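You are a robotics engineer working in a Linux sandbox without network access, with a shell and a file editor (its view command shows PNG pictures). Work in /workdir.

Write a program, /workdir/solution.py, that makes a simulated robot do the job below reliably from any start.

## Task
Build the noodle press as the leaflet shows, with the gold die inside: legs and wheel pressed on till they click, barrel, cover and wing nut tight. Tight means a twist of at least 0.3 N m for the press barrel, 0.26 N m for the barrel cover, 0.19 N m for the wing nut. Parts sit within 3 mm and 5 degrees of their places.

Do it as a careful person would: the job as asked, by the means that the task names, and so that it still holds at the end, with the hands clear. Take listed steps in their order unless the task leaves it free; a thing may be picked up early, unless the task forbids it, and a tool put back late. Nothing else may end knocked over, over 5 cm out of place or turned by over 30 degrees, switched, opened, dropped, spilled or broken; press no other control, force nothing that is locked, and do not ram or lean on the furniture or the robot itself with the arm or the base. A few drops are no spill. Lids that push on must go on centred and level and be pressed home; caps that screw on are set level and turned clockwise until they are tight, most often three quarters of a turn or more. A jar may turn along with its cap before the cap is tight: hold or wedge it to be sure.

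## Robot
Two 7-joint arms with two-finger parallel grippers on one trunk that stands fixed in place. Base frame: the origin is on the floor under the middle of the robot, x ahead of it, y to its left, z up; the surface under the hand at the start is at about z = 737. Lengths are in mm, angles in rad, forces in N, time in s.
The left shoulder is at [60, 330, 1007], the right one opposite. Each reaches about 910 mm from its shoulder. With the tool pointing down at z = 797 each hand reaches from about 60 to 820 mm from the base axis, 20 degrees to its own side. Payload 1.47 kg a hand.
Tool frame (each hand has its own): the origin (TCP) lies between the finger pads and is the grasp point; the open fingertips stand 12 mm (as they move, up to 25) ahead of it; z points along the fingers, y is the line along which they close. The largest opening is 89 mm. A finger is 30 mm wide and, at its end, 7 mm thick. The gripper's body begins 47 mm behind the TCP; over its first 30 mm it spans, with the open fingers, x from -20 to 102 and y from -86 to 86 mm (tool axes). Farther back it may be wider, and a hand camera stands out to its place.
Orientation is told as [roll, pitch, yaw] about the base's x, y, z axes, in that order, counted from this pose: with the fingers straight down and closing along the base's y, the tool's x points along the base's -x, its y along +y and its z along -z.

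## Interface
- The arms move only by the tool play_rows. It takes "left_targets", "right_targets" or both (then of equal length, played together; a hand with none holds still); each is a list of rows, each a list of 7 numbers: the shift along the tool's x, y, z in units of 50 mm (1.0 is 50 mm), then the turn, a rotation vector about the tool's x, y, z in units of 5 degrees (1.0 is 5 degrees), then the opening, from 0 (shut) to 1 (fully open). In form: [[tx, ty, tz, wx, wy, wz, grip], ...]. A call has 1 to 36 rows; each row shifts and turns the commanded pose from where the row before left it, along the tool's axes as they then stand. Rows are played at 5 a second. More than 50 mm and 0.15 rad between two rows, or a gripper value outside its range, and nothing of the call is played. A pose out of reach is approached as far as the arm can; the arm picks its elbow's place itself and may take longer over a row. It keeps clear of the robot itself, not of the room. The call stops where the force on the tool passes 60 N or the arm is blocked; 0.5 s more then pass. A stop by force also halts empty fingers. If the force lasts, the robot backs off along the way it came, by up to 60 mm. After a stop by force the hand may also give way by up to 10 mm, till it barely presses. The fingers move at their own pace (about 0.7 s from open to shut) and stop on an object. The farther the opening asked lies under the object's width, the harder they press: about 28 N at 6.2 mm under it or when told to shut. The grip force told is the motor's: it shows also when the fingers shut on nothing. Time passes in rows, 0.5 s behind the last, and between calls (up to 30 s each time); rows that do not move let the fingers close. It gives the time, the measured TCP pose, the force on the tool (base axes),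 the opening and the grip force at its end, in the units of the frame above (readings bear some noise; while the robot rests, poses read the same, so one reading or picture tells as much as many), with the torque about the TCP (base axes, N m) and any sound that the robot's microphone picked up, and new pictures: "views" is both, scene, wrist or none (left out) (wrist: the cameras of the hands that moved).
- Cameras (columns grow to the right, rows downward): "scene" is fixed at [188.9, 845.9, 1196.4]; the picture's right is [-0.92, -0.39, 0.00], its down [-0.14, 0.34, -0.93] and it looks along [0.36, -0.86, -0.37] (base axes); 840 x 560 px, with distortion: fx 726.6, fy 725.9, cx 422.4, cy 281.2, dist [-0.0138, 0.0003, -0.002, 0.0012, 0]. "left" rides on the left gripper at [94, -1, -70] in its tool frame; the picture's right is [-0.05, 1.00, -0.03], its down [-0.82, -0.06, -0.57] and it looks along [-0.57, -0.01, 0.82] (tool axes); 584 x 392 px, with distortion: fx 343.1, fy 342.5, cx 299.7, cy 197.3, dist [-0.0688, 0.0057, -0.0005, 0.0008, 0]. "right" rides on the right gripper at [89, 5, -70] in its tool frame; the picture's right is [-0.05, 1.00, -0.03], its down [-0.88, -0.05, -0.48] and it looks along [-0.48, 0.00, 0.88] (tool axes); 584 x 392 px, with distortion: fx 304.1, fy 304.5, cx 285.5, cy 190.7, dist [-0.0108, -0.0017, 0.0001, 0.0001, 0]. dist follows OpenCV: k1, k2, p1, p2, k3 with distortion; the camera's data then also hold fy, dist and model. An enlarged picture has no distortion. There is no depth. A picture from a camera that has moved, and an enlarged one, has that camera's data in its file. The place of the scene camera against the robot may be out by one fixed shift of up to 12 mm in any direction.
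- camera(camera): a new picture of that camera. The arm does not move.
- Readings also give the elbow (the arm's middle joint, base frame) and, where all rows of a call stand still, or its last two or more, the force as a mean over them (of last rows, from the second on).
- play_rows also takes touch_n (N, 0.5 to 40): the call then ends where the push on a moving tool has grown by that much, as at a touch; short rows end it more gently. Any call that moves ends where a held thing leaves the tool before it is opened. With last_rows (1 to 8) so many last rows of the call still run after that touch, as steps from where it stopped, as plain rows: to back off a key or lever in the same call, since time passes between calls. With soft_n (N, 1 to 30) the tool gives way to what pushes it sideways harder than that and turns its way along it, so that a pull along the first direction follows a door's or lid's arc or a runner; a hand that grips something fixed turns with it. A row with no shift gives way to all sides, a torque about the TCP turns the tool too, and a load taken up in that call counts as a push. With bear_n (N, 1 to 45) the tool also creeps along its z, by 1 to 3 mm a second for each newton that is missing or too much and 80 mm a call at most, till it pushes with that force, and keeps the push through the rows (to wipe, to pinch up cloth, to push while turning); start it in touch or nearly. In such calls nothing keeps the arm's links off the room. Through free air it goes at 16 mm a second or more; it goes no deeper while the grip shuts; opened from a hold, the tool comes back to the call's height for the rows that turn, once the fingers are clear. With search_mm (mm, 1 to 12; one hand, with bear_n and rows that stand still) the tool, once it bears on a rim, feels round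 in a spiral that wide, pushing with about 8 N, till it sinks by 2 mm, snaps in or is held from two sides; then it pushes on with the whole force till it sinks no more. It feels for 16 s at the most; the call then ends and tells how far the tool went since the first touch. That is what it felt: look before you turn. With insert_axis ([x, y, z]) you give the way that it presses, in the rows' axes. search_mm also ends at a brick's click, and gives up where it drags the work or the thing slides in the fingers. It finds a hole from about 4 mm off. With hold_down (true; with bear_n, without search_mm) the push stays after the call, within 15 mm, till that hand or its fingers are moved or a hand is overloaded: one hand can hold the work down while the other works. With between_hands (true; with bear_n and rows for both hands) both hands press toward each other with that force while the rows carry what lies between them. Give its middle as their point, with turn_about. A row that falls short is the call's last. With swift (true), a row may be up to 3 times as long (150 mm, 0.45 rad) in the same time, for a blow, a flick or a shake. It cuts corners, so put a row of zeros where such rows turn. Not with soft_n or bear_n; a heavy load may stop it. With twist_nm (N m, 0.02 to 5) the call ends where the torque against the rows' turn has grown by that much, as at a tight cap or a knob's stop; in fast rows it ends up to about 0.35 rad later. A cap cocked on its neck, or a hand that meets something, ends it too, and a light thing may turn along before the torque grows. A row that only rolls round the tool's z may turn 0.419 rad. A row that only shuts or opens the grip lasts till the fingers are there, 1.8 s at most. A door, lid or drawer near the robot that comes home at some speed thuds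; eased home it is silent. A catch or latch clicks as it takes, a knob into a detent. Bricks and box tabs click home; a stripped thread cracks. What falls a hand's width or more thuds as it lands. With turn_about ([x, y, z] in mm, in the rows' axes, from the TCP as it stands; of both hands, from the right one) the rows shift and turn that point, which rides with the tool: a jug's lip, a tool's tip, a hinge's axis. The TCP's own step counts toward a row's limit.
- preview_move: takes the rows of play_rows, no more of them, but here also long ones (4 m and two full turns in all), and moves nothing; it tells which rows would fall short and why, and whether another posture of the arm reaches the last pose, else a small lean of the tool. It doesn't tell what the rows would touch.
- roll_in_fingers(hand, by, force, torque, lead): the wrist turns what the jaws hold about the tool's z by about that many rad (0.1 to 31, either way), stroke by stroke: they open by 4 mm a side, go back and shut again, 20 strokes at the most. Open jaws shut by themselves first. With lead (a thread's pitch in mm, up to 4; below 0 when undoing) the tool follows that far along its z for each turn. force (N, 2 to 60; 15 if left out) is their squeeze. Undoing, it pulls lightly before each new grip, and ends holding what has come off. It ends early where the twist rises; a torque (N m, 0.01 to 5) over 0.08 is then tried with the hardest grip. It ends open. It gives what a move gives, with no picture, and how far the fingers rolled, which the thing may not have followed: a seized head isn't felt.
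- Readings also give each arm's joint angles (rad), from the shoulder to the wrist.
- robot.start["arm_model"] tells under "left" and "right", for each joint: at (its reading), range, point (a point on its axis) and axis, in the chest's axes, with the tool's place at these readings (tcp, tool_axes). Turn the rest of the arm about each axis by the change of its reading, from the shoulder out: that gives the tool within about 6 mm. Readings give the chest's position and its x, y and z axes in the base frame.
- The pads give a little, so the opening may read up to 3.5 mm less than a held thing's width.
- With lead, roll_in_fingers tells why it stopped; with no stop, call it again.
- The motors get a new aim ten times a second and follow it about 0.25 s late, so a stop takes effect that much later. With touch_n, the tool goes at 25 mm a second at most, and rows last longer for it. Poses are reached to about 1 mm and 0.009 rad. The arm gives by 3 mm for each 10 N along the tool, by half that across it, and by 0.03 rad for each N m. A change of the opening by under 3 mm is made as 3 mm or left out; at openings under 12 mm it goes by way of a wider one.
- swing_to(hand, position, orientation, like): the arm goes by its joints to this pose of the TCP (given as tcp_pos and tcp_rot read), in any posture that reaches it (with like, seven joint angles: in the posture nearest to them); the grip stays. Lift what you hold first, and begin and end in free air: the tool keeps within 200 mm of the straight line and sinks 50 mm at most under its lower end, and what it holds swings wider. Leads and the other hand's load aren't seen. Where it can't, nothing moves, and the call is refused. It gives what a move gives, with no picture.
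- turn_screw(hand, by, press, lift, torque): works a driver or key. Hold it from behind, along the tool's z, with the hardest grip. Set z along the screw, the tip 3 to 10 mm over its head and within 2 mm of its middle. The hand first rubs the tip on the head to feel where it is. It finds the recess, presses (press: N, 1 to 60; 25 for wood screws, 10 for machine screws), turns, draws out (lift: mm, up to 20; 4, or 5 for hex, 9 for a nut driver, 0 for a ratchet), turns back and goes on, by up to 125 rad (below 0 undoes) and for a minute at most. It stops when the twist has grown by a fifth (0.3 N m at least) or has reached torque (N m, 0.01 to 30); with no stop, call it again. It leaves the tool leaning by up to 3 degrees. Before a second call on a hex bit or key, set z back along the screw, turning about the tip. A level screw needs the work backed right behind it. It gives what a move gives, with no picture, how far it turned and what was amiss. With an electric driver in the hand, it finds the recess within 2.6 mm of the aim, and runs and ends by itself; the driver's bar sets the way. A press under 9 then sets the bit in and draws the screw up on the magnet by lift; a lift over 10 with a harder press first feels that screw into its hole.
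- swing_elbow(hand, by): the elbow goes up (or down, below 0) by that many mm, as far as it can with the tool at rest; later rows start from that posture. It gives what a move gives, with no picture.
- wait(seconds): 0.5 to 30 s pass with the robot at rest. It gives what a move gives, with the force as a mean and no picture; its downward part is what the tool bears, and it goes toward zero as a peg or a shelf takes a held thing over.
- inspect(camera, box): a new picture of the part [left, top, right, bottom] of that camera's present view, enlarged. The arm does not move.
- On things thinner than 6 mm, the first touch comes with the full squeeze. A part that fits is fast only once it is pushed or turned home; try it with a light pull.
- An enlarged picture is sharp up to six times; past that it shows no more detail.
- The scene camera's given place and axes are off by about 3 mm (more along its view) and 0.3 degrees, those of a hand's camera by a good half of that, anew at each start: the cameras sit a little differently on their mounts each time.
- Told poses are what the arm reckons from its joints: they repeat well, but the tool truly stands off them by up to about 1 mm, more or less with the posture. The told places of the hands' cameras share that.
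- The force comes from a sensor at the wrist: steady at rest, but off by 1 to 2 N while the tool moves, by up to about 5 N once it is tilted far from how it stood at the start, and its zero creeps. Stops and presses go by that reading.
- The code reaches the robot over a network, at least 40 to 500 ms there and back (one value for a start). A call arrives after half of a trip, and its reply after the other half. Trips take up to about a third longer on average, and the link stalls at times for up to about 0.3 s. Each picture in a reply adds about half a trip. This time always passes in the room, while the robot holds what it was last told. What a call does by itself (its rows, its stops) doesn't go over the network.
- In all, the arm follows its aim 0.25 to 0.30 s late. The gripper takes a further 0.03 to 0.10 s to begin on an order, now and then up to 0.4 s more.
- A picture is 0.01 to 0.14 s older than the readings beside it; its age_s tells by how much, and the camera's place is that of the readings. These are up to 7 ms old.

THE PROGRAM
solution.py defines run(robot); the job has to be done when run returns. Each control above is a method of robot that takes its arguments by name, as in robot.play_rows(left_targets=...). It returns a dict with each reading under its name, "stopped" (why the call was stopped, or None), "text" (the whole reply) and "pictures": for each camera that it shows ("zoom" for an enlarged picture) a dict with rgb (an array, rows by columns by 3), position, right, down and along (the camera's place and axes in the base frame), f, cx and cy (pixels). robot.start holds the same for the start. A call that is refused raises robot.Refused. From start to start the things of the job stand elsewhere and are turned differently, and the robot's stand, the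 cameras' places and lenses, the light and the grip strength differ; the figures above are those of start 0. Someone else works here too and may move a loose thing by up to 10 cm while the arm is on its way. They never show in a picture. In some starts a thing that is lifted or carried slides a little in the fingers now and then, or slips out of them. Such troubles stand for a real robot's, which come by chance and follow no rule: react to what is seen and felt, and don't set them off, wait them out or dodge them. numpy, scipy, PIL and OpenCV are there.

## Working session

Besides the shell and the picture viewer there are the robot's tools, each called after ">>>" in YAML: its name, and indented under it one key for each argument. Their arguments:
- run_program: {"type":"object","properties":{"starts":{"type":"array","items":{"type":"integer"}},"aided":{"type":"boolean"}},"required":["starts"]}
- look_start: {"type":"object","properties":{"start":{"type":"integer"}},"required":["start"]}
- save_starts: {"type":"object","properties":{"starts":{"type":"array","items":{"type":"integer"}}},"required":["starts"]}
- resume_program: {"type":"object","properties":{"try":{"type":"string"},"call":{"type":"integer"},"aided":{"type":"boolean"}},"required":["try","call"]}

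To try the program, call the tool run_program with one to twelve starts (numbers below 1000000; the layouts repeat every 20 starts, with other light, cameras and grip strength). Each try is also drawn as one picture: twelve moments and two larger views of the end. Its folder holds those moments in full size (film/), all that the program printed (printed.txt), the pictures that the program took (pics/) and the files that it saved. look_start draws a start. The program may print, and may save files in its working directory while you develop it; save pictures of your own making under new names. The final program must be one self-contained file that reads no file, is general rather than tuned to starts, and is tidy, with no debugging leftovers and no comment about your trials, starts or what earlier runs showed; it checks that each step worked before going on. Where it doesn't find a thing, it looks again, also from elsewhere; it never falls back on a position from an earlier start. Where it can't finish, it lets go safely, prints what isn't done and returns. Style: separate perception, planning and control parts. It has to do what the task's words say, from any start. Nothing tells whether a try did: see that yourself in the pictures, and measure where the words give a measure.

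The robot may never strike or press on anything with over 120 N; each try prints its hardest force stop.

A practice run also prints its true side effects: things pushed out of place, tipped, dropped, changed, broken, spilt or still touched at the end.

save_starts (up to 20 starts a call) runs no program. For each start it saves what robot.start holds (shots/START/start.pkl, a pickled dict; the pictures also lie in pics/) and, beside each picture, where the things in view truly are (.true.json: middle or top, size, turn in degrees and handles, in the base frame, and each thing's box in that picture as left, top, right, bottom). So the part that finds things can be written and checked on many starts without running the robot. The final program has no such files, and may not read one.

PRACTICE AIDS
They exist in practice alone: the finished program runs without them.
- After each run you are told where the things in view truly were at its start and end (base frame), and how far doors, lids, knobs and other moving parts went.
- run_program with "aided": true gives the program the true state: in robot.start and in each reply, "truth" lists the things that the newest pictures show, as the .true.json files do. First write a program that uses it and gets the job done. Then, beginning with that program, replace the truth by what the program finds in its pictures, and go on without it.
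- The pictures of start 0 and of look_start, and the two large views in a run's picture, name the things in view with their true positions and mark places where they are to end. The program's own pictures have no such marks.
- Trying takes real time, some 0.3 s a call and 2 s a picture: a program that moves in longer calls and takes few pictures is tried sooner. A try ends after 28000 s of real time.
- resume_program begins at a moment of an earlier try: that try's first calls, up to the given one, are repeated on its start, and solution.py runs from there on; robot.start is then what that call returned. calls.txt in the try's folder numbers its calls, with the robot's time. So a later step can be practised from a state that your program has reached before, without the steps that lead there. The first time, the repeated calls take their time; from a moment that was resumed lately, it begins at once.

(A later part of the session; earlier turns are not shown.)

View /workdir/pics/a.png

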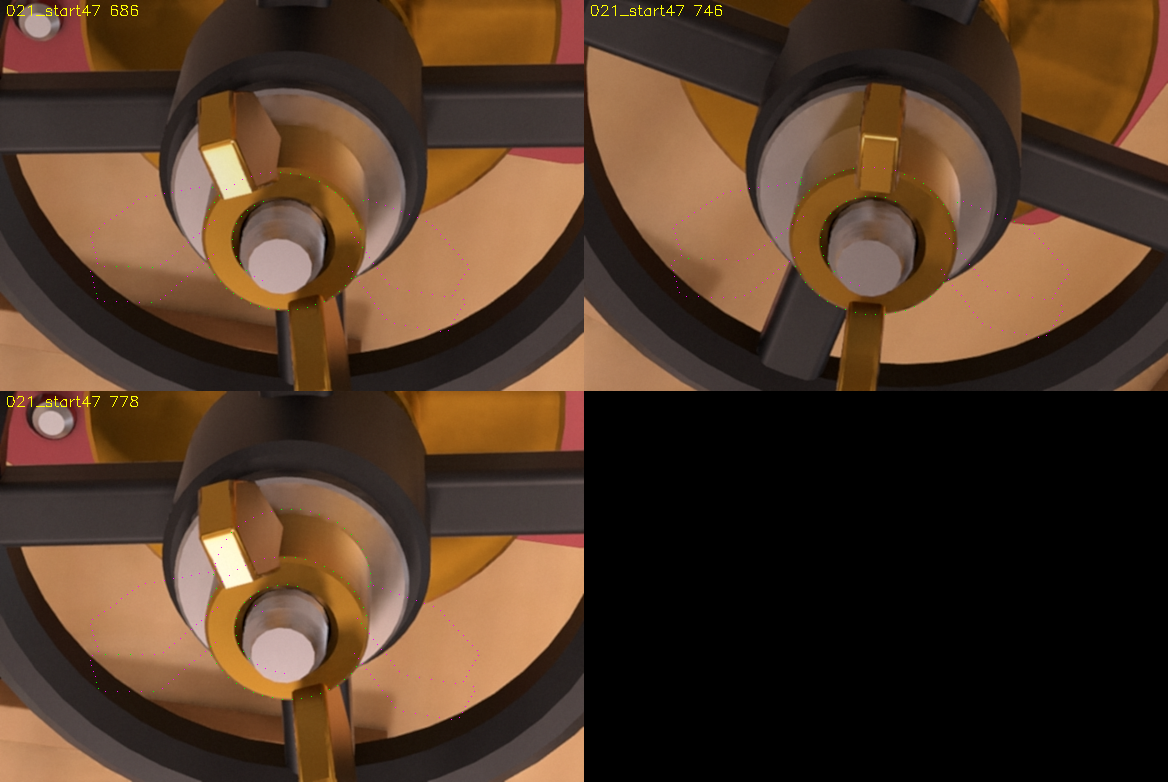

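```bash
cd /workdir; cat dev/lg.sh dev/tq.sh; grep -n "wing nut tighten" runs/021_start47/log.txt; awk '/wing nut tighten/{c++} c==1' runs/021_start47/log.txt | cut -c1-190 | head -70
```

```text
#!/bin/bash
# lg.sh run from-pattern to-pattern : compact log
awk "/$2/,/$3/" /workdir/runs/$1/log.txt | sed -E -e 's/\{?"(right|left) joints allow[^]]*\]\}?,?//; s/ q \[[^]]*\]//; s/the force on the tool changed by as much as was asked/touch/g; s/; the commanded pose now lies on the row.s line, as far along as the tool got//g; s/\((right|left) hand\)//g; s/.stopped in row [0-9]+ .: "[^"]*"//; s/\{.stopped.: "stopped in row/ST/; s/play //'
#!/bin/bash
# tq.sh run from to : z torques
dev/lg.sh $1 "$2" "$3" | awk '/screw/{print " |"} /^  \./{match($0,/T \[[^]]*\]/); split(substr($0,RSTART+3,RLENGTH-4),a," "); printf "%s%s ",a[3],($0~/twist_nm/)?(($0~/ST|stopped/)?"S":"R"):""}'; echo
646:== wing nut tighten call 593 clock 1051.6 real 2858
773:== wing nut tighten call 696 clock 1266.4 real 4364
837:== wing nut tighten call 756 clock 1352.5 real 4788
873:== wing nut tighten call 788 clock 1415.8 real 5007
== wing nut tighten call 593 clock 1051.6 real 2858
 stroke left cost 3.6 lean 0 x 0 bite 5.5 arc 210
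 stroke right cost 5.0 lean 0 x 0 bite 5.5 arc 150
  . 594 1056.8 play l 16 [309.1 429.2 1086.3] [0.002 0.002 -3.140] F [-0.5 0.3 -0.1] T [-0.05 -0.07 0.02] w 48.7 0.2 q [1.2 -1.3 -0.6 2.2 -0.7 2.1 0.6] {"left joints allow a turn about the t
  . 595 1060.2 swin l 1 [310.6 429.5 1087.1] [0.000 0.002 -3.140] F [-0.3 -0.1 0.2] T [0.03 -0.04 0.03] w 48.7 0.0 q [-0.4 -0.7 0.0 2.3 0.0 1.5 -0.4] 
  . 596 1064.0 play r 16 [568.6 -33.1 957.8] [-0.014 -1.311 2.109] F [0.0 0.6 -0.5] T [0.03 0.02 0.04] w 88.7 0.1 q [-0.1 0.8 0.3 1.4 0.9 1.6 1.0] {"right joints allow a turn about the tool'
 track 597 wheel 0.77 [537.8 19.9 947.7] t0.1 err[-0.2 0.9 -0.3] T0 moved [-1.1 0.9 0.6]
  . 598 1065.2 play r 2 [562.1 -23.0 955.7] [0.023 -1.312 2.074] F [-0.2 0.9 -0.7] T [0.06 0.01 0.07] w 88.7 0.1 q [-0.1 0.8 0.3 1.4 1.0 1.6 1.0] {"right joints allow a turn about the tool's
  . 599 1067.5 play r 9 touch_n=6 [542.1 14.2 944.6] [-0.009 -1.302 2.103] F [-0.2 0.9 -0.4] T [0.02 0.01 0.06] w 88.7 0.0 q [-0.0 0.7 0.4 1.5 1.0 1.5 1.0] {"right joints allow a turn about 
  . 600 1069.0 play r 1 [542.2 14.2 944.3] [-0.011 -1.302 2.105] F [-0.3 0.9 -0.5] T [0.02 -0.01 0.07] w 80.9 28.3 q [-0.0 0.7 0.4 1.5 1.0 1.5 0.9] {"right joints allow a turn about the tool
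  . 601 1072.9 play l 16 [538.4 18.2 1054.8] [-0.002 0.000 -2.213] F [-0.5 0.1 0.4] T [-0.02 -0.08 0.02] w 45.6 0.0 q [-0.1 0.5 0.9 1.3 -0.3 1.5 1.7] {"left joints allow a turn about the too
 track 602 nut 0.78 [539.1 18.9 977.2] t0.8 err[-0.9 -0.1 -0.8] T0 moved [0.4 0.3 0.2]
  . 603 1074.0 play l 2 [539.3 19.8 1045.8] [-0.002 0.000 -2.213] F [-0.3 0.2 0.2] T [-0.02 -0.05 0.03] w 45.6 0.0 q [-0.1 0.4 0.9 1.4 -0.3 1.5 1.7] {"left joints allow a turn about the tool
  . 604 1076.6 play l 10 touch_n=6 [538.1 18.7 1000.6] [-0.002 0.000 -2.213] F [-0.4 0.2 0.4] T [-0.02 -0.07 0.03] w 45.6 0.0 q [-0.1 0.4 0.8 1.5 -0.3 1.3 1.7] {"left joints allow a turn abo
  . 605 1078.1 play l 1 [538.3 18.4 1001.1] [0.000 0.000 -2.213] F [-0.1 -0.2 0.5] T [0.00 -0.07 0.03] w 37.2 28.6 q [-0.1 0.4 0.8 1.5 -0.3 1.3 1.7] {"left joints allow a turn about the tool
  . 606 1085.5 play l 34 bear_n=4 twist_nm=0.11 [540.3 20.0 1000.2] [-0.005 -0.003 0.408] F [1.0 1.2 4.5] T [0.03 -0.03 0.04] w 37.2 28.1 q [-0.3 0.7 1.4 1.5 -0.7 1.5 -1.7] {"left joints all
 screw False 0.00
  . 607 1086.3 play l 1 [540.4 20.0 1000.2] [-0.005 -0.003 0.408] F [1.5 1.0 2.2] T [0.00 -0.07 0.01] w 37.2 28.0 q [-0.3 0.7 1.4 1.5 -0.7 1.5 -1.7] {"left joints allow a turn about the tool
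  . 608 1087.3 play l 1 [539.9 19.7 999.9] [-0.005 -0.004 0.399] F [-0.6 0.2 0.3] T [-0.03 -0.09 0.04] w 48.4 0.1 q [-0.3 0.7 1.4 1.5 -0.7 1.5 -1.7] {"left joints allow a turn about the tool
 stroke left cost 4.2 lean -1 x -0 bite 5.5 arc 180
  . 609 1090.3 play l 12 swift=True [539.4 19.4 999.6] [-0.002 -0.007 -2.767] F [-0.7 0.4 0.4] T [-0.05 -0.12 0.03] w 48.4 0.1 q [-0.0 0.4 0.8 1.5 -0.3 1.3 1.1] {"left joints allow a turn ab
  . 610 1091.3 play l 2 [538.5 18.5 1000.3] [-0.002 0.002 -2.779] F [-0.5 0.2 0.4] T [-0.03 -0.07 0.03] w 48.4 0.0 q [-0.0 0.4 0.8 1.5 -0.3 1.3 1.1] {"left joints allow a turn about the tool
  . 611 1092.8 play l 1 [538.3 18.7 1000.4] [-0.002 0.002 -2.779] F [-0.7 0.3 0.3] T [-0.01 -0.09 0.02] w 37.2 27.4 q [-0.0 0.4 0.8 1.5 -0.3 1.3 1.1] {"left joints allow a turn about the too
  . 612 1099.2 play l 29 bear_n=4 twist_nm=0.11 [540.7 19.6 999.9] [-0.004 0.002 0.360] F [-1.0 0.7 3.9] T [0.07 -0.04 0.05] w 37.2 27.9 q [-0.3 0.7 1.2 1.5 -0.6 1.4 -1.8] {"left joints allo
 screw False 0.00
  . 613 1100.2 play l 1 [540.5 19.6 998.0] [-0.004 0.002 0.360] F [-0.8 0.3 0.1] T [-0.06 -0.11 0.02] w 48.4 0.2 q [-0.3 0.7 1.2 1.5 -0.6 1.4 -1.8] {"left joints allow a turn about the tool'
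 stroke left cost 4.2 lean 1 x 0 bite 5.5 arc 180
  . 614 1103.4 play l 12 swift=True [539.3 18.9 999.4] [-0.003 0.002 -2.771] F [-0.2 0.1 -0.2] T [-0.02 -0.03 0.02] w 48.4 0.0 q [0.0 0.4 0.7 1.5 -0.3 1.3 1.1] {"left joints allow a turn abo
  . 615 1104.4 play l 2 [539.0 19.0 999.5] [0.005 0.002 -2.780] F [-0.6 0.2 0.2] T [-0.03 -0.10 0.04] w 48.4 0.1 q [0.0 0.4 0.7 1.5 -0.3 1.3 1.1] {"left joints allow a turn about the tool's 
  . 616 1105.9 play l 1 [539.0 19.1 999.6] [0.004 0.002 -2.780] F [-0.7 0.4 0.1] T [-0.04 -0.10 0.03] w 37.2 28.8 q [0.0 0.4 0.7 1.5 -0.3 1.3 1.1] {"left joints allow a turn about the tool's
  . 617 1112.3 play l 29 bear_n=4 twist_nm=0.11 [539.7 19.3 998.9] [0.004 0.003 0.363] F [0.2 0.7 3.7] T [0.12 -0.09 0.04] w 37.2 27.7 q [-0.3 0.6 1.1 1.5 -0.5 1.4 -1.9] {"left joints allow 
 screw False 0.00
  . 618 1113.3 play l 1 [539.0 18.9 996.9] [0.003 0.003 0.361] F [-0.8 0.2 0.0] T [-0.03 -0.12 0.03] w 48.4 0.0 q [-0.3 0.6 1.1 1.5 -0.5 1.4 -1.9] {"left joints allow a turn about the tool's
 stroke left cost 4.2 lean -1 x -0 bite 5.5 arc 180
  . 619 1116.3 play l 12 swift=True [539.1 18.8 999.1] [-0.003 -0.003 -2.775] F [-0.8 0.2 0.4] T [-0.03 -0.12 0.03] w 48.4 0.0 q [0.1 0.4 0.6 1.5 -0.2 1.3 1.1] {"left joints allow a turn abo
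  . 620 1117.3 play l 2 [539.2 18.5 998.3] [-0.003 -0.003 -2.780] F [-0.6 0.0 0.3] T [0.00 -0.09 0.02] w 48.4 0.1 q [0.1 0.4 0.6 1.5 -0.2 1.3 1.1] {"left joints allow a turn about the tool's
  . 621 1119.1 play l 1 [538.7 19.0 998.1] [0.002 0.005 -2.780] F [-0.5 0.2 0.3] T [0.01 -0.09 0.02] w 37.2 27.8 q [0.1 0.4 0.6 1.5 -0.2 1.3 1.1] {"left joints allow a turn about the tool's 
  . 622 1125.5 play l 29 bear_n=4 twist_nm=0.11 [540.0 19.1 997.3] [0.000 0.005 0.365] F [-0.3 1.6 4.2] T [0.13 -0.10 0.03] w 37.2 27.8 q [-0.2 0.5 1.0 1.5 -0.5 1.4 -1.9] {"left joints allow
 screw False 0.00
  . 623 1126.3 play l 1 [539.7 19.1 997.3] [0.000 0.003 0.363] F [0.7 1.4 2.3] T [0.04 -0.13 0.01] w 37.2 27.6 q [-0.2 0.5 1.0 1.5 -0.5 1.4 -1.9] {"left joints allow a turn about the tool's 
  . 624 1128.0 play l 1 [539.2 18.7 995.6] [0.002 0.003 0.363] F [-0.8 0.2 0.1] T [-0.03 -0.12 0.03] w 48.4 0.1 q [-0.2 0.5 1.0 1.5 -0.5 1.4 -1.9] {"left joints allow a turn about the tool's
 stroke left cost 4.2 lean 1 x 0 bite 5.5 arc 180
  . 625 1131.1 play l 12 swift=True [539.0 18.7 998.0] [-0.002 -0.004 -2.771] F [-0.3 -0.3 -0.4] T [0.03 -0.06 0.03] w 48.4 0.0 q [0.2 0.4 0.5 1.5 -0.2 1.3 1.1] {"left joints allow a turn ab
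  . 626 1132.1 play l 2 [539.0 19.1 998.1] [0.002 -0.003 -2.773] F [-0.4 0.3 0.1] T [-0.04 -0.07 0.03] w 48.4 0.2 q [0.2 0.4 0.5 1.5 -0.2 1.3 1.1] {"left joints allow a turn about the tool's
  . 627 1133.6 play l 1 [539.0 19.2 998.2] [0.002 -0.003 -2.773] F [-0.5 0.3 0.1] T [-0.02 -0.06 0.03] w 37.2 27.9 q [0.2 0.4 0.5 1.5 -0.2 1.3 1.1] {"left joints allow a turn about the tool'
  . 628 1140.0 play l 29 bear_n=4 twist_nm=0.11 [540.0 19.1 997.5] [-0.002 -0.007 0.365] F [-1.1 0.9 3.6] T [-0.14 -0.12 0.04] w 37.2 27.9 q [-0.1 0.5 0.9 1.5 -0.4 1.3 -2.0] {"left joints al
 screw False 0.00
  . 629 1141.0 play l 1 [539.7 19.3 995.3] [0.000 -0.008 0.365] F [-0.6 0.2 0.2] T [-0.02 -0.09 0.02] w 48.4 0.0 q [-0.1 0.5 0.9 1.5 -0.4 1.3 -2.0] {"left joints allow a turn about the tool'
 stroke left cost 4.2 lean -1 x -0 bite 5.5 arc 180
  . 630 1144.1 play l 12 swift=True [538.6 19.3 997.0] [0.000 -0.002 -2.773] F [-0.6 0.3 0.0] T [-0.06 -0.10 0.03] w 48.4 0.0 q [0.3 0.4 0.4 1.5 -0.1 1.3 1.0] {"left joints allow a turn abou
  . 631 1145.1 play l 2 [538.7 18.0 997.7] [0.000 -0.002 -2.775] F [-0.8 0.3 0.0] T [-0.05 -0.11 0.01] w 48.4 0.1 q [0.3 0.4 0.4 1.5 -0.1 1.3 1.0] {"left joints allow a turn about the tool's
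  . 632 1146.1 play l 1 [539.5 19.1 997.8] [0.000 -0.002 -2.775] F [-1.2 0.4 0.5] T [-0.03 -0.12 0.02] w 37.2 27.8 q [0.3 0.4 0.4 1.5 -0.1 1.3 1.0] {"left joints allow a turn about the tool'
  . 633 1152.5 play l 29 bear_n=4 twist_nm=0.11 [539.6 19.4 997.0] [-0.003 -0.004 0.361] F [-0.8 0.9 3.2] T [0.08 -0.13 0.05] w 37.2 27.5 q [-0.1 0.4 0.8 1.5 -0.3 1.3 -2.0] {"left joints all
 screw False 0.01
  . 634 1153.5 play l 1 [538.7 19.0 994.9] [-0.003 -0.002 0.361] F [-0.5 -0.2 0.4] T [0.03 -0.08 0.04] w 48.4 0.1 q [-0.1 0.4 0.8 1.5 -0.3 1.3 -2.0] {"left joints allow a turn about the tool
 stroke left cost 4.2 lean 1 x 0 bite 5.5 arc 180
  . 635 1156.5 play l 12 swift=True [539.1 18.2 996.5] [-0.002 -0.002 -2.775] F [-0.8 -0.1 0.3] T [0.02 -0.12 0.02] w 48.4 0.1 q [0.3 0.4 0.3 1.5 -0.1 1.3 1.0] {"left joints allow a turn abo
  . 636 1157.5 play l 2 [538.9 18.7 996.2] [-0.004 0.007 -2.787] F [-0.6 0.0 0.0] T [0.00 -0.08 0.02] w 48.4 0.1 q [0.3 0.3 0.3 1.5 -0.1 1.3 1.0] {"left joints allow a turn about the tool's 
  . 637 1159.0 play l 1 [538.9 19.3 996.3] [-0.004 0.005 -2.787] F [-2.7 -1.5 0.6] T [0.04 -0.04 0.02] w 37.2 28.4 q [0.3 0.3 0.3 1.5 -0.1 1.3 1.0] {"left joints allow a turn about the tool'
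  . 638 1165.4 play l 29 bear_n=4 twist_nm=0.11 [540.2 19.9 995.6] [-0.005 0.002 0.358] F [-0.6 -0.6 3.5] T [-0.08 -0.15 0.05] w 37.2 28.0 q [-0.0 0.4 0.7 1.5 -0.3 1.3 -2.0] {"left joints al
 screw False 0.00
  . 639 1166.4 play l 1 [539.3 19.5 993.1] [-0.005 0.002 0.358] F [-0.8 0.1 0.3] T [-0.01 -0.12 0.03] w 48.4 0.0 q [-0.0 0.4 0.7 1.5 -0.3 1.3 -2.0] {"left joints allow a turn about the tool'
 stroke left cost 4.2 lean -1 x -0 bite 5.5 arc 180
  . 640 1169.5 play l 12 swift=True [538.3 19.0 996.2] [0.002 -0.002 -2.782] F [-1.0 0.1 0.3] T [-0.02 -0.14 0.02] w 48.4 0.1 q [0.3 0.3 0.3 1.5 -0.1 1.3 1.0] {"left joints allow a turn abou
  . 641 1170.4 play l 2 [539.8 18.6 995.0] [0.002 -0.002 -2.775] F [-0.6 0.4 0.3] T [-0.06 -0.10 0.01] w 48.4 0.0 q [0.3 0.3 0.3 1.5 -0.1 1.3 1.0] {"left joints allow a turn about the tool's
  . 642 1172.0 play l 1 [539.6 19.1 995.2] [0.002 -0.002 -2.775] F [-1.0 0.8 0.2] T [-0.07 -0.12 0.02] w 37.2 28.0 q [0.3 0.3 0.3 1.5 -0.1 1.3 1.0] {"left joints allow a turn about the tool'
  . 643 1178.3 play l 29 bear_n=4 twist_nm=0.11 [539.3 19.1 994.5] [0.002 -0.004 0.363] F [0.0 1.5 4.9] T [0.02 -0.10 0.03] w 37.2 27.7 q [0.0 0.4 0.7 1.5 -0.3 1.3 -2.0] {"left joints allow 
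 screw False 0.01
  . 644 1179.1 play l 1 [539.1 19.2 994.6] [0.002 -0.005 0.361] F [1.3 1.3 2.3] T [0.00 -0.17 0.02] w 37.2 27.6 q [0.0 0.4 0.7 1.5 -0.3 1.3 -2.0] {"left joints allow a turn about the tool's 
  . 645 1180.1 play l 1 [538.1 18.6 993.5] [0.002 -0.005 0.361] F [-1.0 0.5 0.1] T [-0.06 -0.16 0.03] w 48.4 0.2 q [0.0 0.4 0.7 1.5 -0.3 1.3 -2.0] {"left joints allow a turn about the tool's
```

```bash
cd /workdir; dev/lg.sh 021_start47 '^  \. 646 ' '^  \. 690 ' | cut -c1-170; echo; dev/lg.sh 021_start47 '^  \. 706 ' '^  \. 746 ' | cut -c1-150
```

```text
  . 646 1183.2 l 12 swift=True [539.2 18.9 994.6] [-0.002 -0.009 -2.773] F [-1.2 0.3 0.0] T [-0.04 -0.18 0.02] w 48.4 0.1 
  . 647 1184.2 l 2 [539.2 19.2 995.8] [-0.004 0.004 -2.787] F [-0.7 0.4 0.2] T [-0.06 -0.10 0.02] w 48.4 0.0 
  . 648 1185.1 l 1 [539.3 19.3 995.8] [-0.006 0.004 -2.787] F [-0.9 0.6 0.5] T [-0.03 -0.10 0.02] w 37.2 27.3 
  . 649 1191.5 l 29 bear_n=4 twist_nm=0.11 [539.6 19.5 995.3] [-0.012 0.004 0.352] F [-1.4 0.8 3.6] T [0.02 -0.11 0.03] w 37.2 27.7 
 screw False 0.00
  . 650 1192.5 l 1 [538.7 19.1 992.9] [-0.012 0.004 0.352] F [-0.6 0.2 0.3] T [-0.02 -0.09 0.03] w 48.4 0.0 
 stroke left cost 4.2 lean -1 x -0 bite 5.5 arc 180
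  . 651 1195.6 l 12 swift=True [539.0 19.0 994.3] [-0.002 0.003 -2.780] F [-0.8 0.1 0.0] T [-0.01 -0.11 0.03] w 48.4 0.0 
  . 652 1196.5 l 2 [539.0 19.0 994.0] [-0.004 0.004 -2.785] F [-0.6 0.2 0.0] T [-0.02 -0.09 0.03] w 48.4 0.2 
  . 653 1198.1 l 1 [539.0 19.2 994.2] [-0.004 0.004 -2.785] F [-1.0 0.5 0.1] T [-0.02 -0.13 0.02] w 37.2 27.9 
  . 654 1204.0 l 29 bear_n=4 twist_nm=0.11 [539.8 19.3 993.5] [-0.003 0.009 0.763] F [-1.0 0.5 0.8] T [0.02 -0.08 -0.08] w 37.2 28.3 {'stopped': 'stopped in row 26 : the 
  . 655 1205.0 l 2 [539.8 19.4 993.5] [-0.004 0.009 0.751] F [-0.4 0.1 0.3] T [0.01 -0.11 0.13] w 37.2 27.7 
  . 656 1206.3 l 5 bear_n=4 twist_nm=0.11 [540.1 19.1 992.9] [-0.007 0.005 0.562] F [-1.0 0.5 0.3] T [-0.03 -0.16 -0.06] w 37.2 27.6 {'stopped': 'stopped in row 4 : the t
  . 657 1207.2 l 2 [540.2 19.2 992.9] [-0.007 0.005 0.546] F [-0.2 0.2 -0.1] T [-0.01 -0.10 0.13] w 37.2 27.6 
  . 658 1208.4 l 3 bear_n=4 twist_nm=0.11 [540.3 18.9 991.8] [-0.003 0.002 0.263] F [-1.4 1.4 3.3] T [0.00 -0.12 0.00] w 36.0 24.1 
 screw False 0.10
  . 659 1209.4 l 1 [540.1 18.9 990.0] [-0.005 0.010 0.263] F [-0.9 0.0 0.3] T [-0.01 -0.13 0.03] w 47.1 0.0 
 stroke left cost 4.2 lean 1 x 0 bite 5.5 arc 180
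  . 660 1212.5 l 12 swift=True [538.7 19.0 992.5] [0.002 0.002 -2.871] F [-0.7 -0.4 0.5] T [0.07 -0.12 0.03] w 47.1 0.1 
  . 661 1213.5 l 2 [539.6 18.6 991.4] [0.002 0.002 -2.874] F [-1.0 0.2 0.2] T [-0.03 -0.16 0.03] w 47.1 0.1 
  . 662 1214.7 l 1 [539.4 18.9 991.7] [0.002 0.002 -2.885] F [-1.0 0.3 0.3] T [-0.04 -0.13 -0.02] w 36.0 27.6 
  . 663 1217.0 l 29 bear_n=4 twist_nm=0.11 [539.4 18.9 990.2] [0.002 0.004 2.635] F [-0.7 0.6 0.4] T [-0.03 -0.06 -0.07] w 14.9 27.8 {'stopped': 'stopped in row 8 : the t
  . 664 1218.0 l 2 [539.5 19.0 990.2] [0.000 0.002 2.621] F [-0.4 0.4 0.2] T [-0.03 -0.08 0.11] w 14.9 27.8 
  . 665 1219.1 l 22 bear_n=4 twist_nm=0.11 [539.7 18.7 990.1] [0.000 0.004 2.469] F [-0.5 0.6 0.2] T [-0.04 -0.14 0.08] w 14.9 27.7 {'stopped': 'stopped in row 3 : the to
  . 666 1220.0 l 2 [539.7 18.8 990.1] [0.001 0.003 2.454] F [-0.7 0.2 0.0] T [-0.02 -0.10 0.24] w 14.9 28.3 
  . 667 1221.0 l 2 [539.7 18.8 990.1] [0.002 0.004 2.435] F [-0.8 0.0 0.2] T [-0.01 -0.13 0.24] w 15.2 27.5 
  . 668 1222.0 l 2 [539.7 18.9 990.1] [0.002 0.003 2.408] F [-0.8 -0.1 0.1] T [-0.02 -0.10 0.23] w 15.2 27.8 
  . 669 1223.0 l 2 [539.7 18.9 990.1] [0.002 0.004 2.388] F [-0.9 0.0 0.1] T [-0.03 -0.13 0.22] w 15.2 28.1 
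  . 670 1224.0 l 2 [539.7 18.9 990.1] [0.002 0.004 2.363] F [-0.8 0.0 -0.1] T [-0.04 -0.10 0.20] w 15.2 28.4 
  . 671 1225.0 l 2 [539.7 18.9 990.1] [0.002 0.003 2.343] F [-0.8 0.3 -0.1] T [-0.06 -0.12 0.19] w 15.2 28.4 
  . 672 1225.9 l 2 [539.6 18.9 990.1] [0.002 0.005 2.316] F [-0.7 0.2 0.2] T [-0.03 -0.11 0.19] w 15.5 27.9 
  . 673 1226.9 l 2 [539.6 18.9 990.1] [0.002 0.005 2.293] F [-0.9 0.5 0.2] T [-0.07 -0.14 0.17] w 15.5 27.8 
  . 674 1227.9 l 2 [539.6 18.9 990.1] [0.002 0.005 2.272] F [-0.9 0.4 0.2] T [-0.04 -0.14 0.17] w 15.5 28.0 
  . 675 1228.9 l 2 [539.6 18.9 990.1] [0.002 0.005 2.248] F [-0.8 0.3 0.1] T [-0.03 -0.13 0.17] w 15.5 28.3 
  . 676 1229.9 l 2 [539.6 18.9 990.1] [0.002 0.005 2.223] F [-0.7 0.3 0.0] T [-0.03 -0.11 0.14] w 15.5 28.0 
  . 677 1230.8 l 2 [539.6 18.9 990.1] [0.002 0.005 2.197] F [-0.7 0.1 0.2] T [-0.01 -0.10 0.12] w 15.5 28.0 
  . 678 1232.4 l 18 bear_n=4 twist_nm=0.11 [539.8 19.0 989.4] [0.005 0.007 1.803] F [-1.2 0.6 0.5] T [-0.01 -0.04 0.11] w 14.9 28.2 {'stopped': 'stopped in row 6 : the to
  . 679 1233.4 l 2 [539.9 18.7 989.4] [0.003 0.003 1.782] F [-1.1 1.1 0.3] T [-0.02 -0.08 0.21] w 14.9 27.8 
  . 680 1234.4 l 2 [539.9 19.0 989.4] [0.004 0.005 1.768] F [-0.6 0.6 -0.1] T [-0.07 -0.07 0.43] w 14.9 27.9 
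 screw True 0.40
  . 681 1235.4 l 1 [539.8 18.9 989.4] [0.003 0.005 1.759] F [-0.6 0.2 0.0] T [-0.02 -0.10 0.02] w 26.0 0.1 
  . 682 1239.0 l 15 touch_n=8 [539.8 18.5 1053.9] [0.003 0.005 1.759] F [-0.8 0.2 -0.1] T [-0.02 -0.13 0.03] w 26.0 0.0 
  . 683 1239.9 r 1 [542.5 13.6 944.4] [-0.015 -1.302 2.091] F [-0.3 0.7 -0.6] T [0.06 0.01 0.02] w 88.7 0.0 
  . 684 1243.5 r 15 touch_n=8 [572.3 -40.8 961.3] [-0.015 -1.302 2.089] F [-0.3 0.7 -0.5] T [0.04 0.01 0.04] w 88.7 0.1 
 track 685 wheel 0.76 [539.1 19.9 946.9] t0.1 err[-0.9 0.9 -1.1] T0 moved [1.4 -0.0 -0.8]
 track 686 nut 0.27 [539.1 21.7 967.7] t1.4 err[-0.9 2.7 -4.3] T0 moved [-0.0 1.8 -3.0]
!! SETBACK it doesn't sit as it should
  . 687 1246.6 swin l 1 [311.0 429.7 1087.9] [0.003 0.000 3.140] F [-0.6 0.2 -0.1] T [-0.04 -0.08 0.02] w 26.0 0.1 
  . 688 1250.1 r 13 [634.2 -64.7 1027.2] [-0.002 0.003 2.616] F [0.4 -0.2 -0.5] T [0.05 0.05 0.00] w 88.7 0.0 
  . 690 1253.4 r 12 [506.3 -112.3 1026.2] [0.009 0.000 1.313] F [0.4 -0.2 -0.4] T [0.05 0.07 0.00] w 88.7 0.2 

  . 706 1286.5 l 10 touch_n=6 [539.7 19.9 995.1] [0.000 0.003 -2.569] F [-0.6 0.0 0.0] T [0.01 -0.10 0.02] w 46.5 0.0 
  . 707 1288.1 l 1 [539.8 19.8 995.2] [0.000 0.003 -2.569] F [-0.6 -0.4 0.0] T [0.03 -0.12 0.01] w 37.2 27.3 
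  . 708 1288.9 l 31 bear_n=4 twist_nm=0.11 [539.6 19.7 995.0] [0.000 0.002 -2.590] F [-1.5 -0.3 0.0] T [0.00 -0.10 -0.09] w 37.2 27.3 {'stopped': 'sto
  . 709 1289.9 l 2 [539.7 19.8 995.0] [0.000 0.002 -2.604] F [-0.6 -0.3 -0.1] T [0.00 -0.07 0.15] w 37.2 27.5 
  . 710 1290.9 l 2 [539.7 19.7 995.0] [0.000 0.002 -2.627] F [-0.4 -0.1 -0.1] T [-0.02 -0.06 0.15] w 37.2 27.0 
  . 711 1291.9 l 2 [539.7 19.7 995.0] [0.000 0.002 -2.646] F [-0.7 -0.1 -0.4] T [-0.01 -0.11 0.15] w 37.2 27.2 
  . 712 1292.8 l 2 [539.7 19.7 995.0] [0.002 0.002 -2.672] F [-0.9 -0.4 -0.4] T [0.04 -0.16 0.15] w 37.2 27.2 
  . 713 1293.8 l 2 [539.8 19.7 995.0] [0.002 0.002 -2.692] F [-0.2 -0.2 -0.3] T [0.01 -0.06 0.21] w 37.2 27.4 
  . 714 1294.8 l 2 [539.8 19.7 994.9] [0.002 0.002 -2.712] F [-0.4 -0.4 0.0] T [0.04 -0.06 0.22] w 37.2 26.8 
  . 715 1295.8 l 2 [539.8 19.7 994.9] [0.002 0.002 -2.733] F [-0.4 -0.3 -0.1] T [0.03 -0.08 0.19] w 37.2 27.0 
  . 716 1296.8 l 2 [539.8 19.7 994.9] [0.002 0.002 -2.760] F [-0.3 -0.1 -0.1] T [-0.01 -0.06 0.15] w 36.9 26.2 
  . 717 1297.8 l 2 [539.7 19.6 994.9] [0.001 0.002 -2.785] F [0.0 -0.2 0.1] T [0.00 0.00 0.14] w 36.9 26.4 
  . 718 1298.7 l 2 [539.7 19.6 994.9] [0.002 0.002 -2.812] F [-0.3 0.1 -0.2] T [-0.04 -0.05 0.11] w 36.9 25.9 
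  . 719 1300.4 l 29 bear_n=4 twist_nm=0.11 [539.8 19.7 990.4] [-0.003 0.004 3.016] F [-0.5 -0.8 0.4] T [0.02 -0.09 0.01] w 14.9 27.5 {'stopped': 'stop
  . 720 1301.4 l 2 [539.8 19.7 990.4] [-0.003 0.005 2.995] F [-0.6 -0.4 0.0] T [0.03 -0.10 0.03] w 14.9 27.6 
  . 721 1303.3 l 25 bear_n=4 twist_nm=0.11 [539.5 19.6 990.3] [-0.003 0.009 2.576] F [-0.1 -0.3 0.0] T [0.07 -0.05 -0.07] w 14.9 27.6 {'stopped': 'sto
  . 722 1304.3 l 2 [539.6 19.6 990.3] [-0.003 0.009 2.562] F [-0.3 0.0 -0.1] T [0.00 -0.05 0.14] w 14.9 27.8 
  . 723 1305.3 l 2 [539.6 19.6 990.3] [-0.004 0.009 2.539] F [-0.3 -0.3 -0.3] T [0.03 -0.07 0.15] w 14.9 28.5 
  . 724 1306.3 l 2 [539.6 19.5 990.3] [-0.003 0.009 2.517] F [-0.3 -0.3 -0.1] T [0.03 -0.06 0.15] w 14.9 28.2 
  . 725 1307.3 l 2 [539.6 19.5 990.3] [-0.003 0.009 2.492] F [-0.5 0.0 0.0] T [-0.02 -0.09 0.14] w 14.9 28.5 
  . 726 1308.2 l 2 [539.6 19.5 990.3] [-0.004 0.009 2.470] F [-0.5 -0.2 0.0] T [-0.01 -0.10 0.19] w 14.9 28.1 
  . 727 1309.2 l 2 [539.7 19.5 990.3] [-0.004 0.009 2.449] F [-0.4 -0.4 -0.2] T [-0.02 -0.09 0.25] w 14.9 28.1 
  . 728 1310.2 l 2 [539.7 19.5 990.3] [-0.003 0.009 2.430] F [-0.6 -0.3 0.0] T [0.00 -0.07 0.24] w 14.9 27.7 
  . 729 1311.2 l 2 [539.7 19.5 990.3] [-0.004 0.009 2.407] F [-0.8 -0.2 0.1] T [-0.02 -0.08 0.23] w 15.2 27.7 
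  . 730 1312.2 l 2 [539.7 19.5 990.3] [-0.002 0.010 2.384] F [-0.8 -0.2 -0.3] T [-0.02 -0.10 0.22] w 15.2 27.8 
  . 731 1313.2 l 2 [539.7 19.5 990.3] [-0.002 0.011 2.358] F [-1.0 0.0 0.2] T [-0.02 -0.14 0.21] w 15.2 28.0 
  . 732 1314.1 l 2 [539.6 19.5 990.3] [-0.002 0.010 2.337] F [-0.7 -0.1 0.0] T [0.01 -0.09 0.19] w 15.2 27.6 
  . 733 1315.1 l 2 [539.6 19.5 990.3] [-0.002 0.011 2.313] F [-0.6 0.6 -0.2] T [-0.08 -0.09 0.20] w 15.2 27.8 
  . 734 1316.1 l 2 [539.6 19.5 990.3] [-0.004 0.010 2.291] F [-0.6 0.1 -0.2] T [0.01 -0.11 0.19] w 15.5 27.7 
  . 735 1317.1 l 2 [539.6 19.5 990.3] [-0.004 0.011 2.267] F [-0.7 -0.1 -0.3] T [0.04 -0.13 0.17] w 15.5 27.4 
  . 736 1318.1 l 2 [539.6 19.5 990.3] [-0.003 0.010 2.245] F [-0.6 -0.1 -0.3] T [0.02 -0.09 0.17] w 15.5 27.9 
  . 737 1319.0 l 2 [539.6 19.5 990.3] [-0.003 0.010 2.222] F [-0.9 0.0 -0.1] T [0.00 -0.13 0.15] w 15.5 27.9 
  . 738 1320.0 l 2 [539.6 19.5 990.3] [-0.004 0.011 2.199] F [-0.9 0.0 -0.2] T [-0.01 -0.12 0.14] w 15.5 28.4 
  . 739 1321.0 l 2 [539.6 19.5 990.3] [-0.003 0.010 2.175] F [-1.0 0.0 -0.3] T [-0.02 -0.12 0.15] w 15.5 27.7 
  . 740 1322.0 l 2 [539.6 19.5 990.4] [-0.002 0.011 2.152] F [-0.8 -0.1 -0.1] T [0.00 -0.11 0.13] w 15.5 28.0 
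 screw True 0.23
  . 741 1323.0 l 1 [539.6 19.5 990.4] [-0.004 0.012 2.152] F [-0.7 0.2 -0.4] T [-0.01 -0.11 0.03] w 26.4 0.1 
  . 742 1326.5 l 15 touch_n=8 [539.3 19.8 1055.3] [-0.004 0.011 2.152] F [-0.6 0.0 -0.4] T [0.01 -0.10 0.02] w 26.4 0.1 
  . 743 1327.5 r 1 [542.1 15.0 944.8] [0.019 -1.307 2.070] F [-0.5 0.5 -0.4] T [0.04 -0.01 -0.01] w 88.7 0.1 
  . 744 1331.1 r 15 touch_n=8 [573.3 -40.4 961.5] [0.017 -1.307 2.070] F [-0.5 0.7 -0.2] T [0.01 -0.02 -0.01] w 88.7 0.1 
 track 745 wheel 0.78 [538.9 20.2 947.2] t0.1 err[-1.1 0.2 -0.8] T0 moved [0.1 -0.1 -0.8]
 track 746 nut 0.34 [539.2 20.1 971.1] t0.9 err[-0.8 0.1 -0.9] T0 moved [0.3 -0.1 0.2]
!! SETBACK it doesn't sit as it should
  . 747 1333.5 swin l 1 [309.7 430.1 1087.0] [0.002 0.000 3.138] F [-0.7 0.0 0.1] T [0.00 -0.12 0.03] w 26.4 0.1 
  . 748 1337.1 r 13 [634.4 -65.0 1027.3] [0.002 -0.003 2.620] F [0.3 -0.4 -0.2] T [0.10 0.04 0.00] w 88.7 0.1 
  . 750 1340.3 r 12 [505.3 -110.8 1025.7] [-0.007 0.000 1.312] F [0.6 -0.4 -0.2] T [0.09 0.09 0.00] w 88.7 0.2 
 follow [749, 751] 0.65 [0.0 0.0 0.0]
  . 752 1344.8 swin r 1 [310.2 -429.7 1087.2] [-0.002 0.000 3.138] F [0.5 -0.3 -0.5] T [0.06 0.06 0.01] w 88.7 0.1 
  . 753 1348.8 l 16 [541.1 9.5 1070.8] [0.000 -0.005 1.311] F [-0.3 -0.2 -0.3] T [0.02 -0.05 0.02] w 88.7 0.1 
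  . 755 1352.5 l 14 [550.3 20.3 1072.7] [0.000 0.000 2.883] F [-0.7 0.0 0.0] T [0.00 -0.12 0.03] w 88.7 0.0 
 recognise [754, 756] wing nut 0.76 [539.0 19.9 971.0] t0.6 err[-1.0 -0.1 -1.0] T0 guess [539.2 20.1 971.1] None
 seated True [0.1 -0.3 -6.2]
== wing nut tighten call 756 clock 1352.5 real 4788
 stroke left cost 3.9 lean -0 x -0 bite 5.5 arc 195
 stroke right cost 5.7 lean -0 x -0 bite 5.5 arc 135
  . 757 1356.4 swin l 1 [310.6 429.4 1087.3] [0.002 0.003 3.138] F [-0.7 -0.1 -0.2] T [0.01 -0.12 0.02] w 88.7 0.1 
  . 758 1360.3 r 16 [567.9 -31.5 957.7] [0.005 -1.311 2.094] F [-0.6 0.6 -0.4] T [0.04 -0.02 -0.03] w 88.7 0.0 
 track 759 wheel 0.77 [539.0 20.4 948.1] t0.0 err[-1.0 0.4 0.1] T0 moved [0.1 0.2 0.9]
  . 760 1361.4 r 2 [563.8 -22.6 955.8] [0.011 -1.302 2.082] F [-0.6 0.3 -0.6] T [0.07 -0.01 -0.04] w 88.7 0.1 
  . 761 1363.8 r 9 touch_n=6 [542.9 14.4 946.2] [0.002 -1.311 2.091] F [-0.2 0.7 -0.4] T [0.04 -0.02 0.02] w 88.7 0.1 
  . 762 1365.5 r 1 [542.7 14.2 945.7] [-0.028 -1.309 2.122] F [-0.3 0.2 -0.5] T [0.04 -0.03 0.00] w 80.9 27.9 
  . 763 1370.1 l 16 [539.6 21.4 1048.1] [-0.005 -0.002 -2.565] F [-0.7 0.1 0.0] T [-0.01 -0.10 0.02] w 45.9 0.1 
 track 764 nut 0.76 [539.3 20.0 971.4] t0.7 err[0.3 0.0 -0.6] T0 moved [0.3 0.2 0.4]
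  . 765 1371.2 l 2 [539.0 19.9 1040.1] [0.002 -0.003 -2.566] F [-0.9 -0.1 -0.2] T [0.01 -0.14 0.02] w 45.9 0.1 
  . 766 1373.8 l 10 touch_n=6 [539.7 20.2 994.4] [0.000 0.003 -2.566] F [-0.8 -0.1 0.1] T [0.02 -0.13 0.03] w 45.9 0.1 
  . 767 1375.3 l 1 [539.7 20.4 994.8] [0.002 0.005 -2.566] F [-0.7 0.1 0.0] T [0.00 -0.11 0.03] w 36.9 27.9 
  . 768 1376.2 l 31 bear_n=4 twist_nm=0.11 [539.7 20.4 994.5] [0.002 0.005 -2.581] F [-1.0 0.0 -0.1] T [0.00 -0.16 -0.08] w 37.2 27.6 {'stopped': 'sto
  . 769 1377.1 l 2 [539.8 20.5 994.6] [0.002 0.005 -2.596] F [-0.4 -0.2 0.0] T [0.05 -0.09 0.14] w 37.2 27.8 
  . 770 1381.9 l 31 bear_n=4 twist_nm=0.11 [539.9 19.4 989.5] [0.007 0.011 1.775] F [-0.5 -0.5 0.4] T [0.03 -0.01 0.14] w 14.9 27.5 {'stopped': 'stopp
  . 771 1382.9 l 2 [540.0 19.4 989.5] [0.007 0.011 1.758] F [-0.2 -0.4 -0.2] T [0.01 -0.05 0.29] w 14.9 27.7 
  . 772 1383.9 l 2 [540.1 19.5 989.5] [0.009 0.010 1.745] F [-0.4 -0.4 -0.1] T [-0.02 -0.06 0.49] w 14.9 28.1 
 screw True 0.46
  . 773 1384.9 l 1 [539.9 19.4 989.6] [0.000 0.009 1.726] F [-0.8 -0.1 -0.2] T [0.01 -0.12 0.02] w 26.0 0.0 
  . 774 1388.4 l 15 touch_n=8 [539.9 19.7 1054.1] [0.000 0.009 1.728] F [-0.8 0.0 -0.5] T [0.00 -0.13 0.02] w 26.0 0.0 
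  . 775 1389.4 r 1 [542.9 13.9 945.9] [-0.035 -1.309 2.117] F [-0.5 0.7 -0.3] T [0.02 -0.02 0.00] w 88.7 0.0 
  . 776 1393.0 r 15 touch_n=8 [573.5 -40.5 962.3] [-0.035 -1.309 2.119] F [-0.6 0.8 -0.5] T [0.04 0.01 0.01] w 88.7 0.1 
 track 777 wheel 0.78 [539.5 20.4 947.1] t0.0 err[-0.5 0.4 -0.9] T0 moved [0.5 0.0 -1.0]
 track 778 nut 0.30 [539.8 19.9 971.5] t0.6 err[-0.2 -0.1 -0.5] T0 moved [0.2 -0.5 0.6]
!! SETBACK it doesn't sit as it should
  . 779 1396.3 swin l 1 [311.0 429.2 1087.0] [0.000 0.002 -3.142] F [-0.6 -0.1 -0.3] T [0.02 -0.09 0.03] w 26.0 0.0 
  . 780 1399.8 r 13 [634.0 -65.4 1027.5] [-0.003 -0.004 2.622] F [0.4 -0.6 -0.5] T [0.12 0.07 0.01] w 88.7 0.0 
  . 782 1403.1 r 12 [506.4 -111.3 1025.9] [0.000 0.005 1.311] F [0.2 -0.1 -0.5] T [0.03 0.04 -0.01] w 88.7 0.2 
 follow [781, 783] 0.65 [0.0 0.0 0.0]
  . 784 1407.6 swin r 1 [310.2 -430.0 1087.6] [-0.003 0.000 -3.140] F [0.1 -0.2 -0.6] T [0.06 0.00 -0.01] w 88.7 0.1 
  . 785 1412.3 l 16 [545.0 11.0 1073.0] [-0.002 -0.003 1.831] F [-0.5 -0.2 -0.3] T [0.04 -0.07 0.03] w 88.7 0.1 
  . 787 1415.8 l 14 [528.9 14.5 1073.2] [0.000 0.009 0.265] F [-0.8 0.0 -0.3] T [0.00 -0.13 0.02] w 88.7 0.0 
 recognise [786, 788] wing nut 0.73 [539.8 20.1 971.2] t0.2 err[-0.2 0.1 -0.8] T0 guess [539.8 19.9 971.5] None
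 seated True [0.2 -0.4 -6.0]
== wing nut tighten call 788 clock 1415.8 real 5007
 stroke left cost 3.9 lean 0 x 0 bite 5.5 arc 195
 stroke right cost 5.7 lean 0 x 0 bite 5.5 arc 135
  . 789 1420.0 swin l 1 [309.5 429.9 1087.2] [-0.004 0.000 -3.142] F [-0.6 0.0 -0.5] T [0.01 -0.09 0.03] w 88.7 0.1 
  . 790 1424.0 r 17 [569.6 -32.0 956.6] [-0.004 -1.307 2.098] F [-0.5 0.7 -0.9] T [0.09 0.02 -0.02] w 88.7 0.0 
 track 791 wheel 0.75 [539.2 20.6 948.8] t0.0 err[-0.8 0.6 0.8] T0 moved [-0.4 0.1 1.7]
  . 792 1425.1 r 2 [565.2 -23.1 957.5] [-0.005 -1.306 2.100] F [-0.5 0.6 -0.3] T [0.03 -0.01 -0.02] w 88.7 0.1 
  . 793 1427.7 r 10 touch_n=6 [541.5 15.5 945.6] [-0.004 -1.308 2.099] F [-0.4 0.7 -0.4] T [0.05 -0.01 0.02] w 88.7 0.1 
  . 794 1429.2 r 1 [541.7 15.2 945.9] [0.018 -1.314 2.079] F [-0.7 1.6 2.1] T [0.12 0.10 -0.02] w 80.9 28.0 
  . 795 1433.0 l 16 [540.6 20.2 1051.0] [0.007 0.002 -2.581] F [-0.8 -0.3 -0.5] T [0.04 -0.12 0.03] w 45.9 0.1 
 track 796 nut 0.76 [539.0 19.2 971.2] t0.5 err[0.0 0.2 -0.8] T0 moved [-0.7 -0.9 0.0]
  . 797 1434.2 l 2 [538.7 19.1 1039.2] [-0.002 0.002 -2.581] F [-1.3 -0.1 -0.7] T [0.02 -0.19 0.01] w 45.9 0.0 
  . 798 1436.5 l 9 touch_n=6 [538.5 19.3 995.5] [-0.003 -0.007 -2.581] F [-0.7 -0.1 -0.4] T [0.02 -0.12 0.02] w 45.9 0.0 
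  . 799 1437.5 l 1 [538.5 19.2 995.8] [-0.002 -0.007 -2.590] F [-0.8 -0.3 -0.1] T [0.03 -0.12 0.03] w 37.2 28.1 
  . 800 1438.4 l 31 bear_n=4 twist_nm=0.11 [538.6 19.2 995.6] [-0.002 -0.007 -2.602] F [-0.8 0.0 0.0] T [0.01 -0.11 -0.04] w 37.2 28.3 {'stopped': 'st
  . 801 1439.3 l 2 [538.8 19.3 995.5] [0.000 -0.007 -2.620] F [-0.5 -0.3 -0.1] T [0.02 -0.09 0.15] w 37.2 27.8 
  . 802 1440.3 l 2 [538.8 19.3 995.5] [0.000 -0.006 -2.642] F [-0.6 -0.3 -0.2] T [0.05 -0.09 0.15] w 37.2 27.7 
  . 803 1441.3 l 2 [538.9 19.3 995.5] [-0.002 -0.007 -2.665] F [-0.7 -0.3 -0.1] T [0.04 -0.11 0.14] w 37.2 27.8 
  . 804 1442.3 l 2 [538.9 19.3 995.5] [-0.002 -0.007 -2.684] F [-0.8 -0.3 -0.2] T [0.04 -0.11 0.22] w 37.2 28.3 
  . 805 1443.3 l 2 [538.9 19.3 995.5] [-0.001 -0.007 -2.707] F [-0.8 -0.4 0.1] T [0.06 -0.13 0.24] w 37.2 28.1 
  . 806 1444.2 l 2 [538.8 19.3 995.5] [-0.002 -0.007 -2.733] F [-0.9 -0.3 -0.4] T [0.05 -0.14 0.21] w 37.2 28.0 
  . 807 1445.2 l 2 [538.7 19.2 995.5] [-0.002 -0.007 -2.754] F [-1.0 -0.4 -0.1] T [0.05 -0.11 0.17] w 37.2 27.9 
  . 808 1446.2 l 2 [538.7 19.3 995.5] [-0.002 -0.007 -2.777] F [-1.0 -0.2 -0.1] T [0.04 -0.13 0.16] w 36.9 27.9 
  . 809 1447.2 l 2 [538.7 19.3 995.5] [-0.002 -0.009 -2.801] F [-1.2 -0.1 0.0] T [0.03 -0.15 0.11] w 36.9 27.5 
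 screw True 0.22
  . 810 1448.2 l 1 [538.7 19.3 995.5] [-0.002 -0.009 -2.810] F [-0.9 -0.1 -0.1] T [0.03 -0.15 0.03] w 48.0 0.1 
  . 811 1451.8 l 15 touch_n=8 [539.4 19.4 1060.8] [-0.002 -0.009 -2.810] F [-0.9 -0.2 -0.2] T [0.03 -0.14 0.02] w 48.0 0.1 
  . 812 1452.7 r 1 [541.9 15.1 945.9] [0.024 -1.311 2.070] F [-0.5 0.7 -0.7] T [0.07 0.01 -0.01] w 88.7 0.1 
  . 813 1456.3 r 15 touch_n=8 [572.8 -39.3 963.0] [0.024 -1.311 2.070] F [-0.3 0.7 -0.6] T [0.05 0.03 0.03] w 88.7 0.1 
 track 814 wheel 0.86 [539.0 19.3 947.0] t0.0 err[-1.0 0.3 -1.0] T0 moved [-0.2 -1.3 -1.8]
 track 815 nut 0.45 [539.6 19.5 971.8] t1.4 err[-0.4 0.5 -0.2] T0 moved [0.6 0.2 1.0]
 seated True [0.6 0.2 -5.2]
  . 816 1459.2 swin l 1 [309.9 430.3 1087.0] [0.002 -0.002 -3.142] F [-1.0 -0.6 -0.3] T [0.09 -0.15 0.01] w 48.0 0.1 
  . 817 1462.7 r 14 [309.4 -430.5 1086.7] [-0.002 0.005 3.140] F [0.3 -0.4 -0.6] T [0.06 0.04 0.00] w 88.7 0.0 
```

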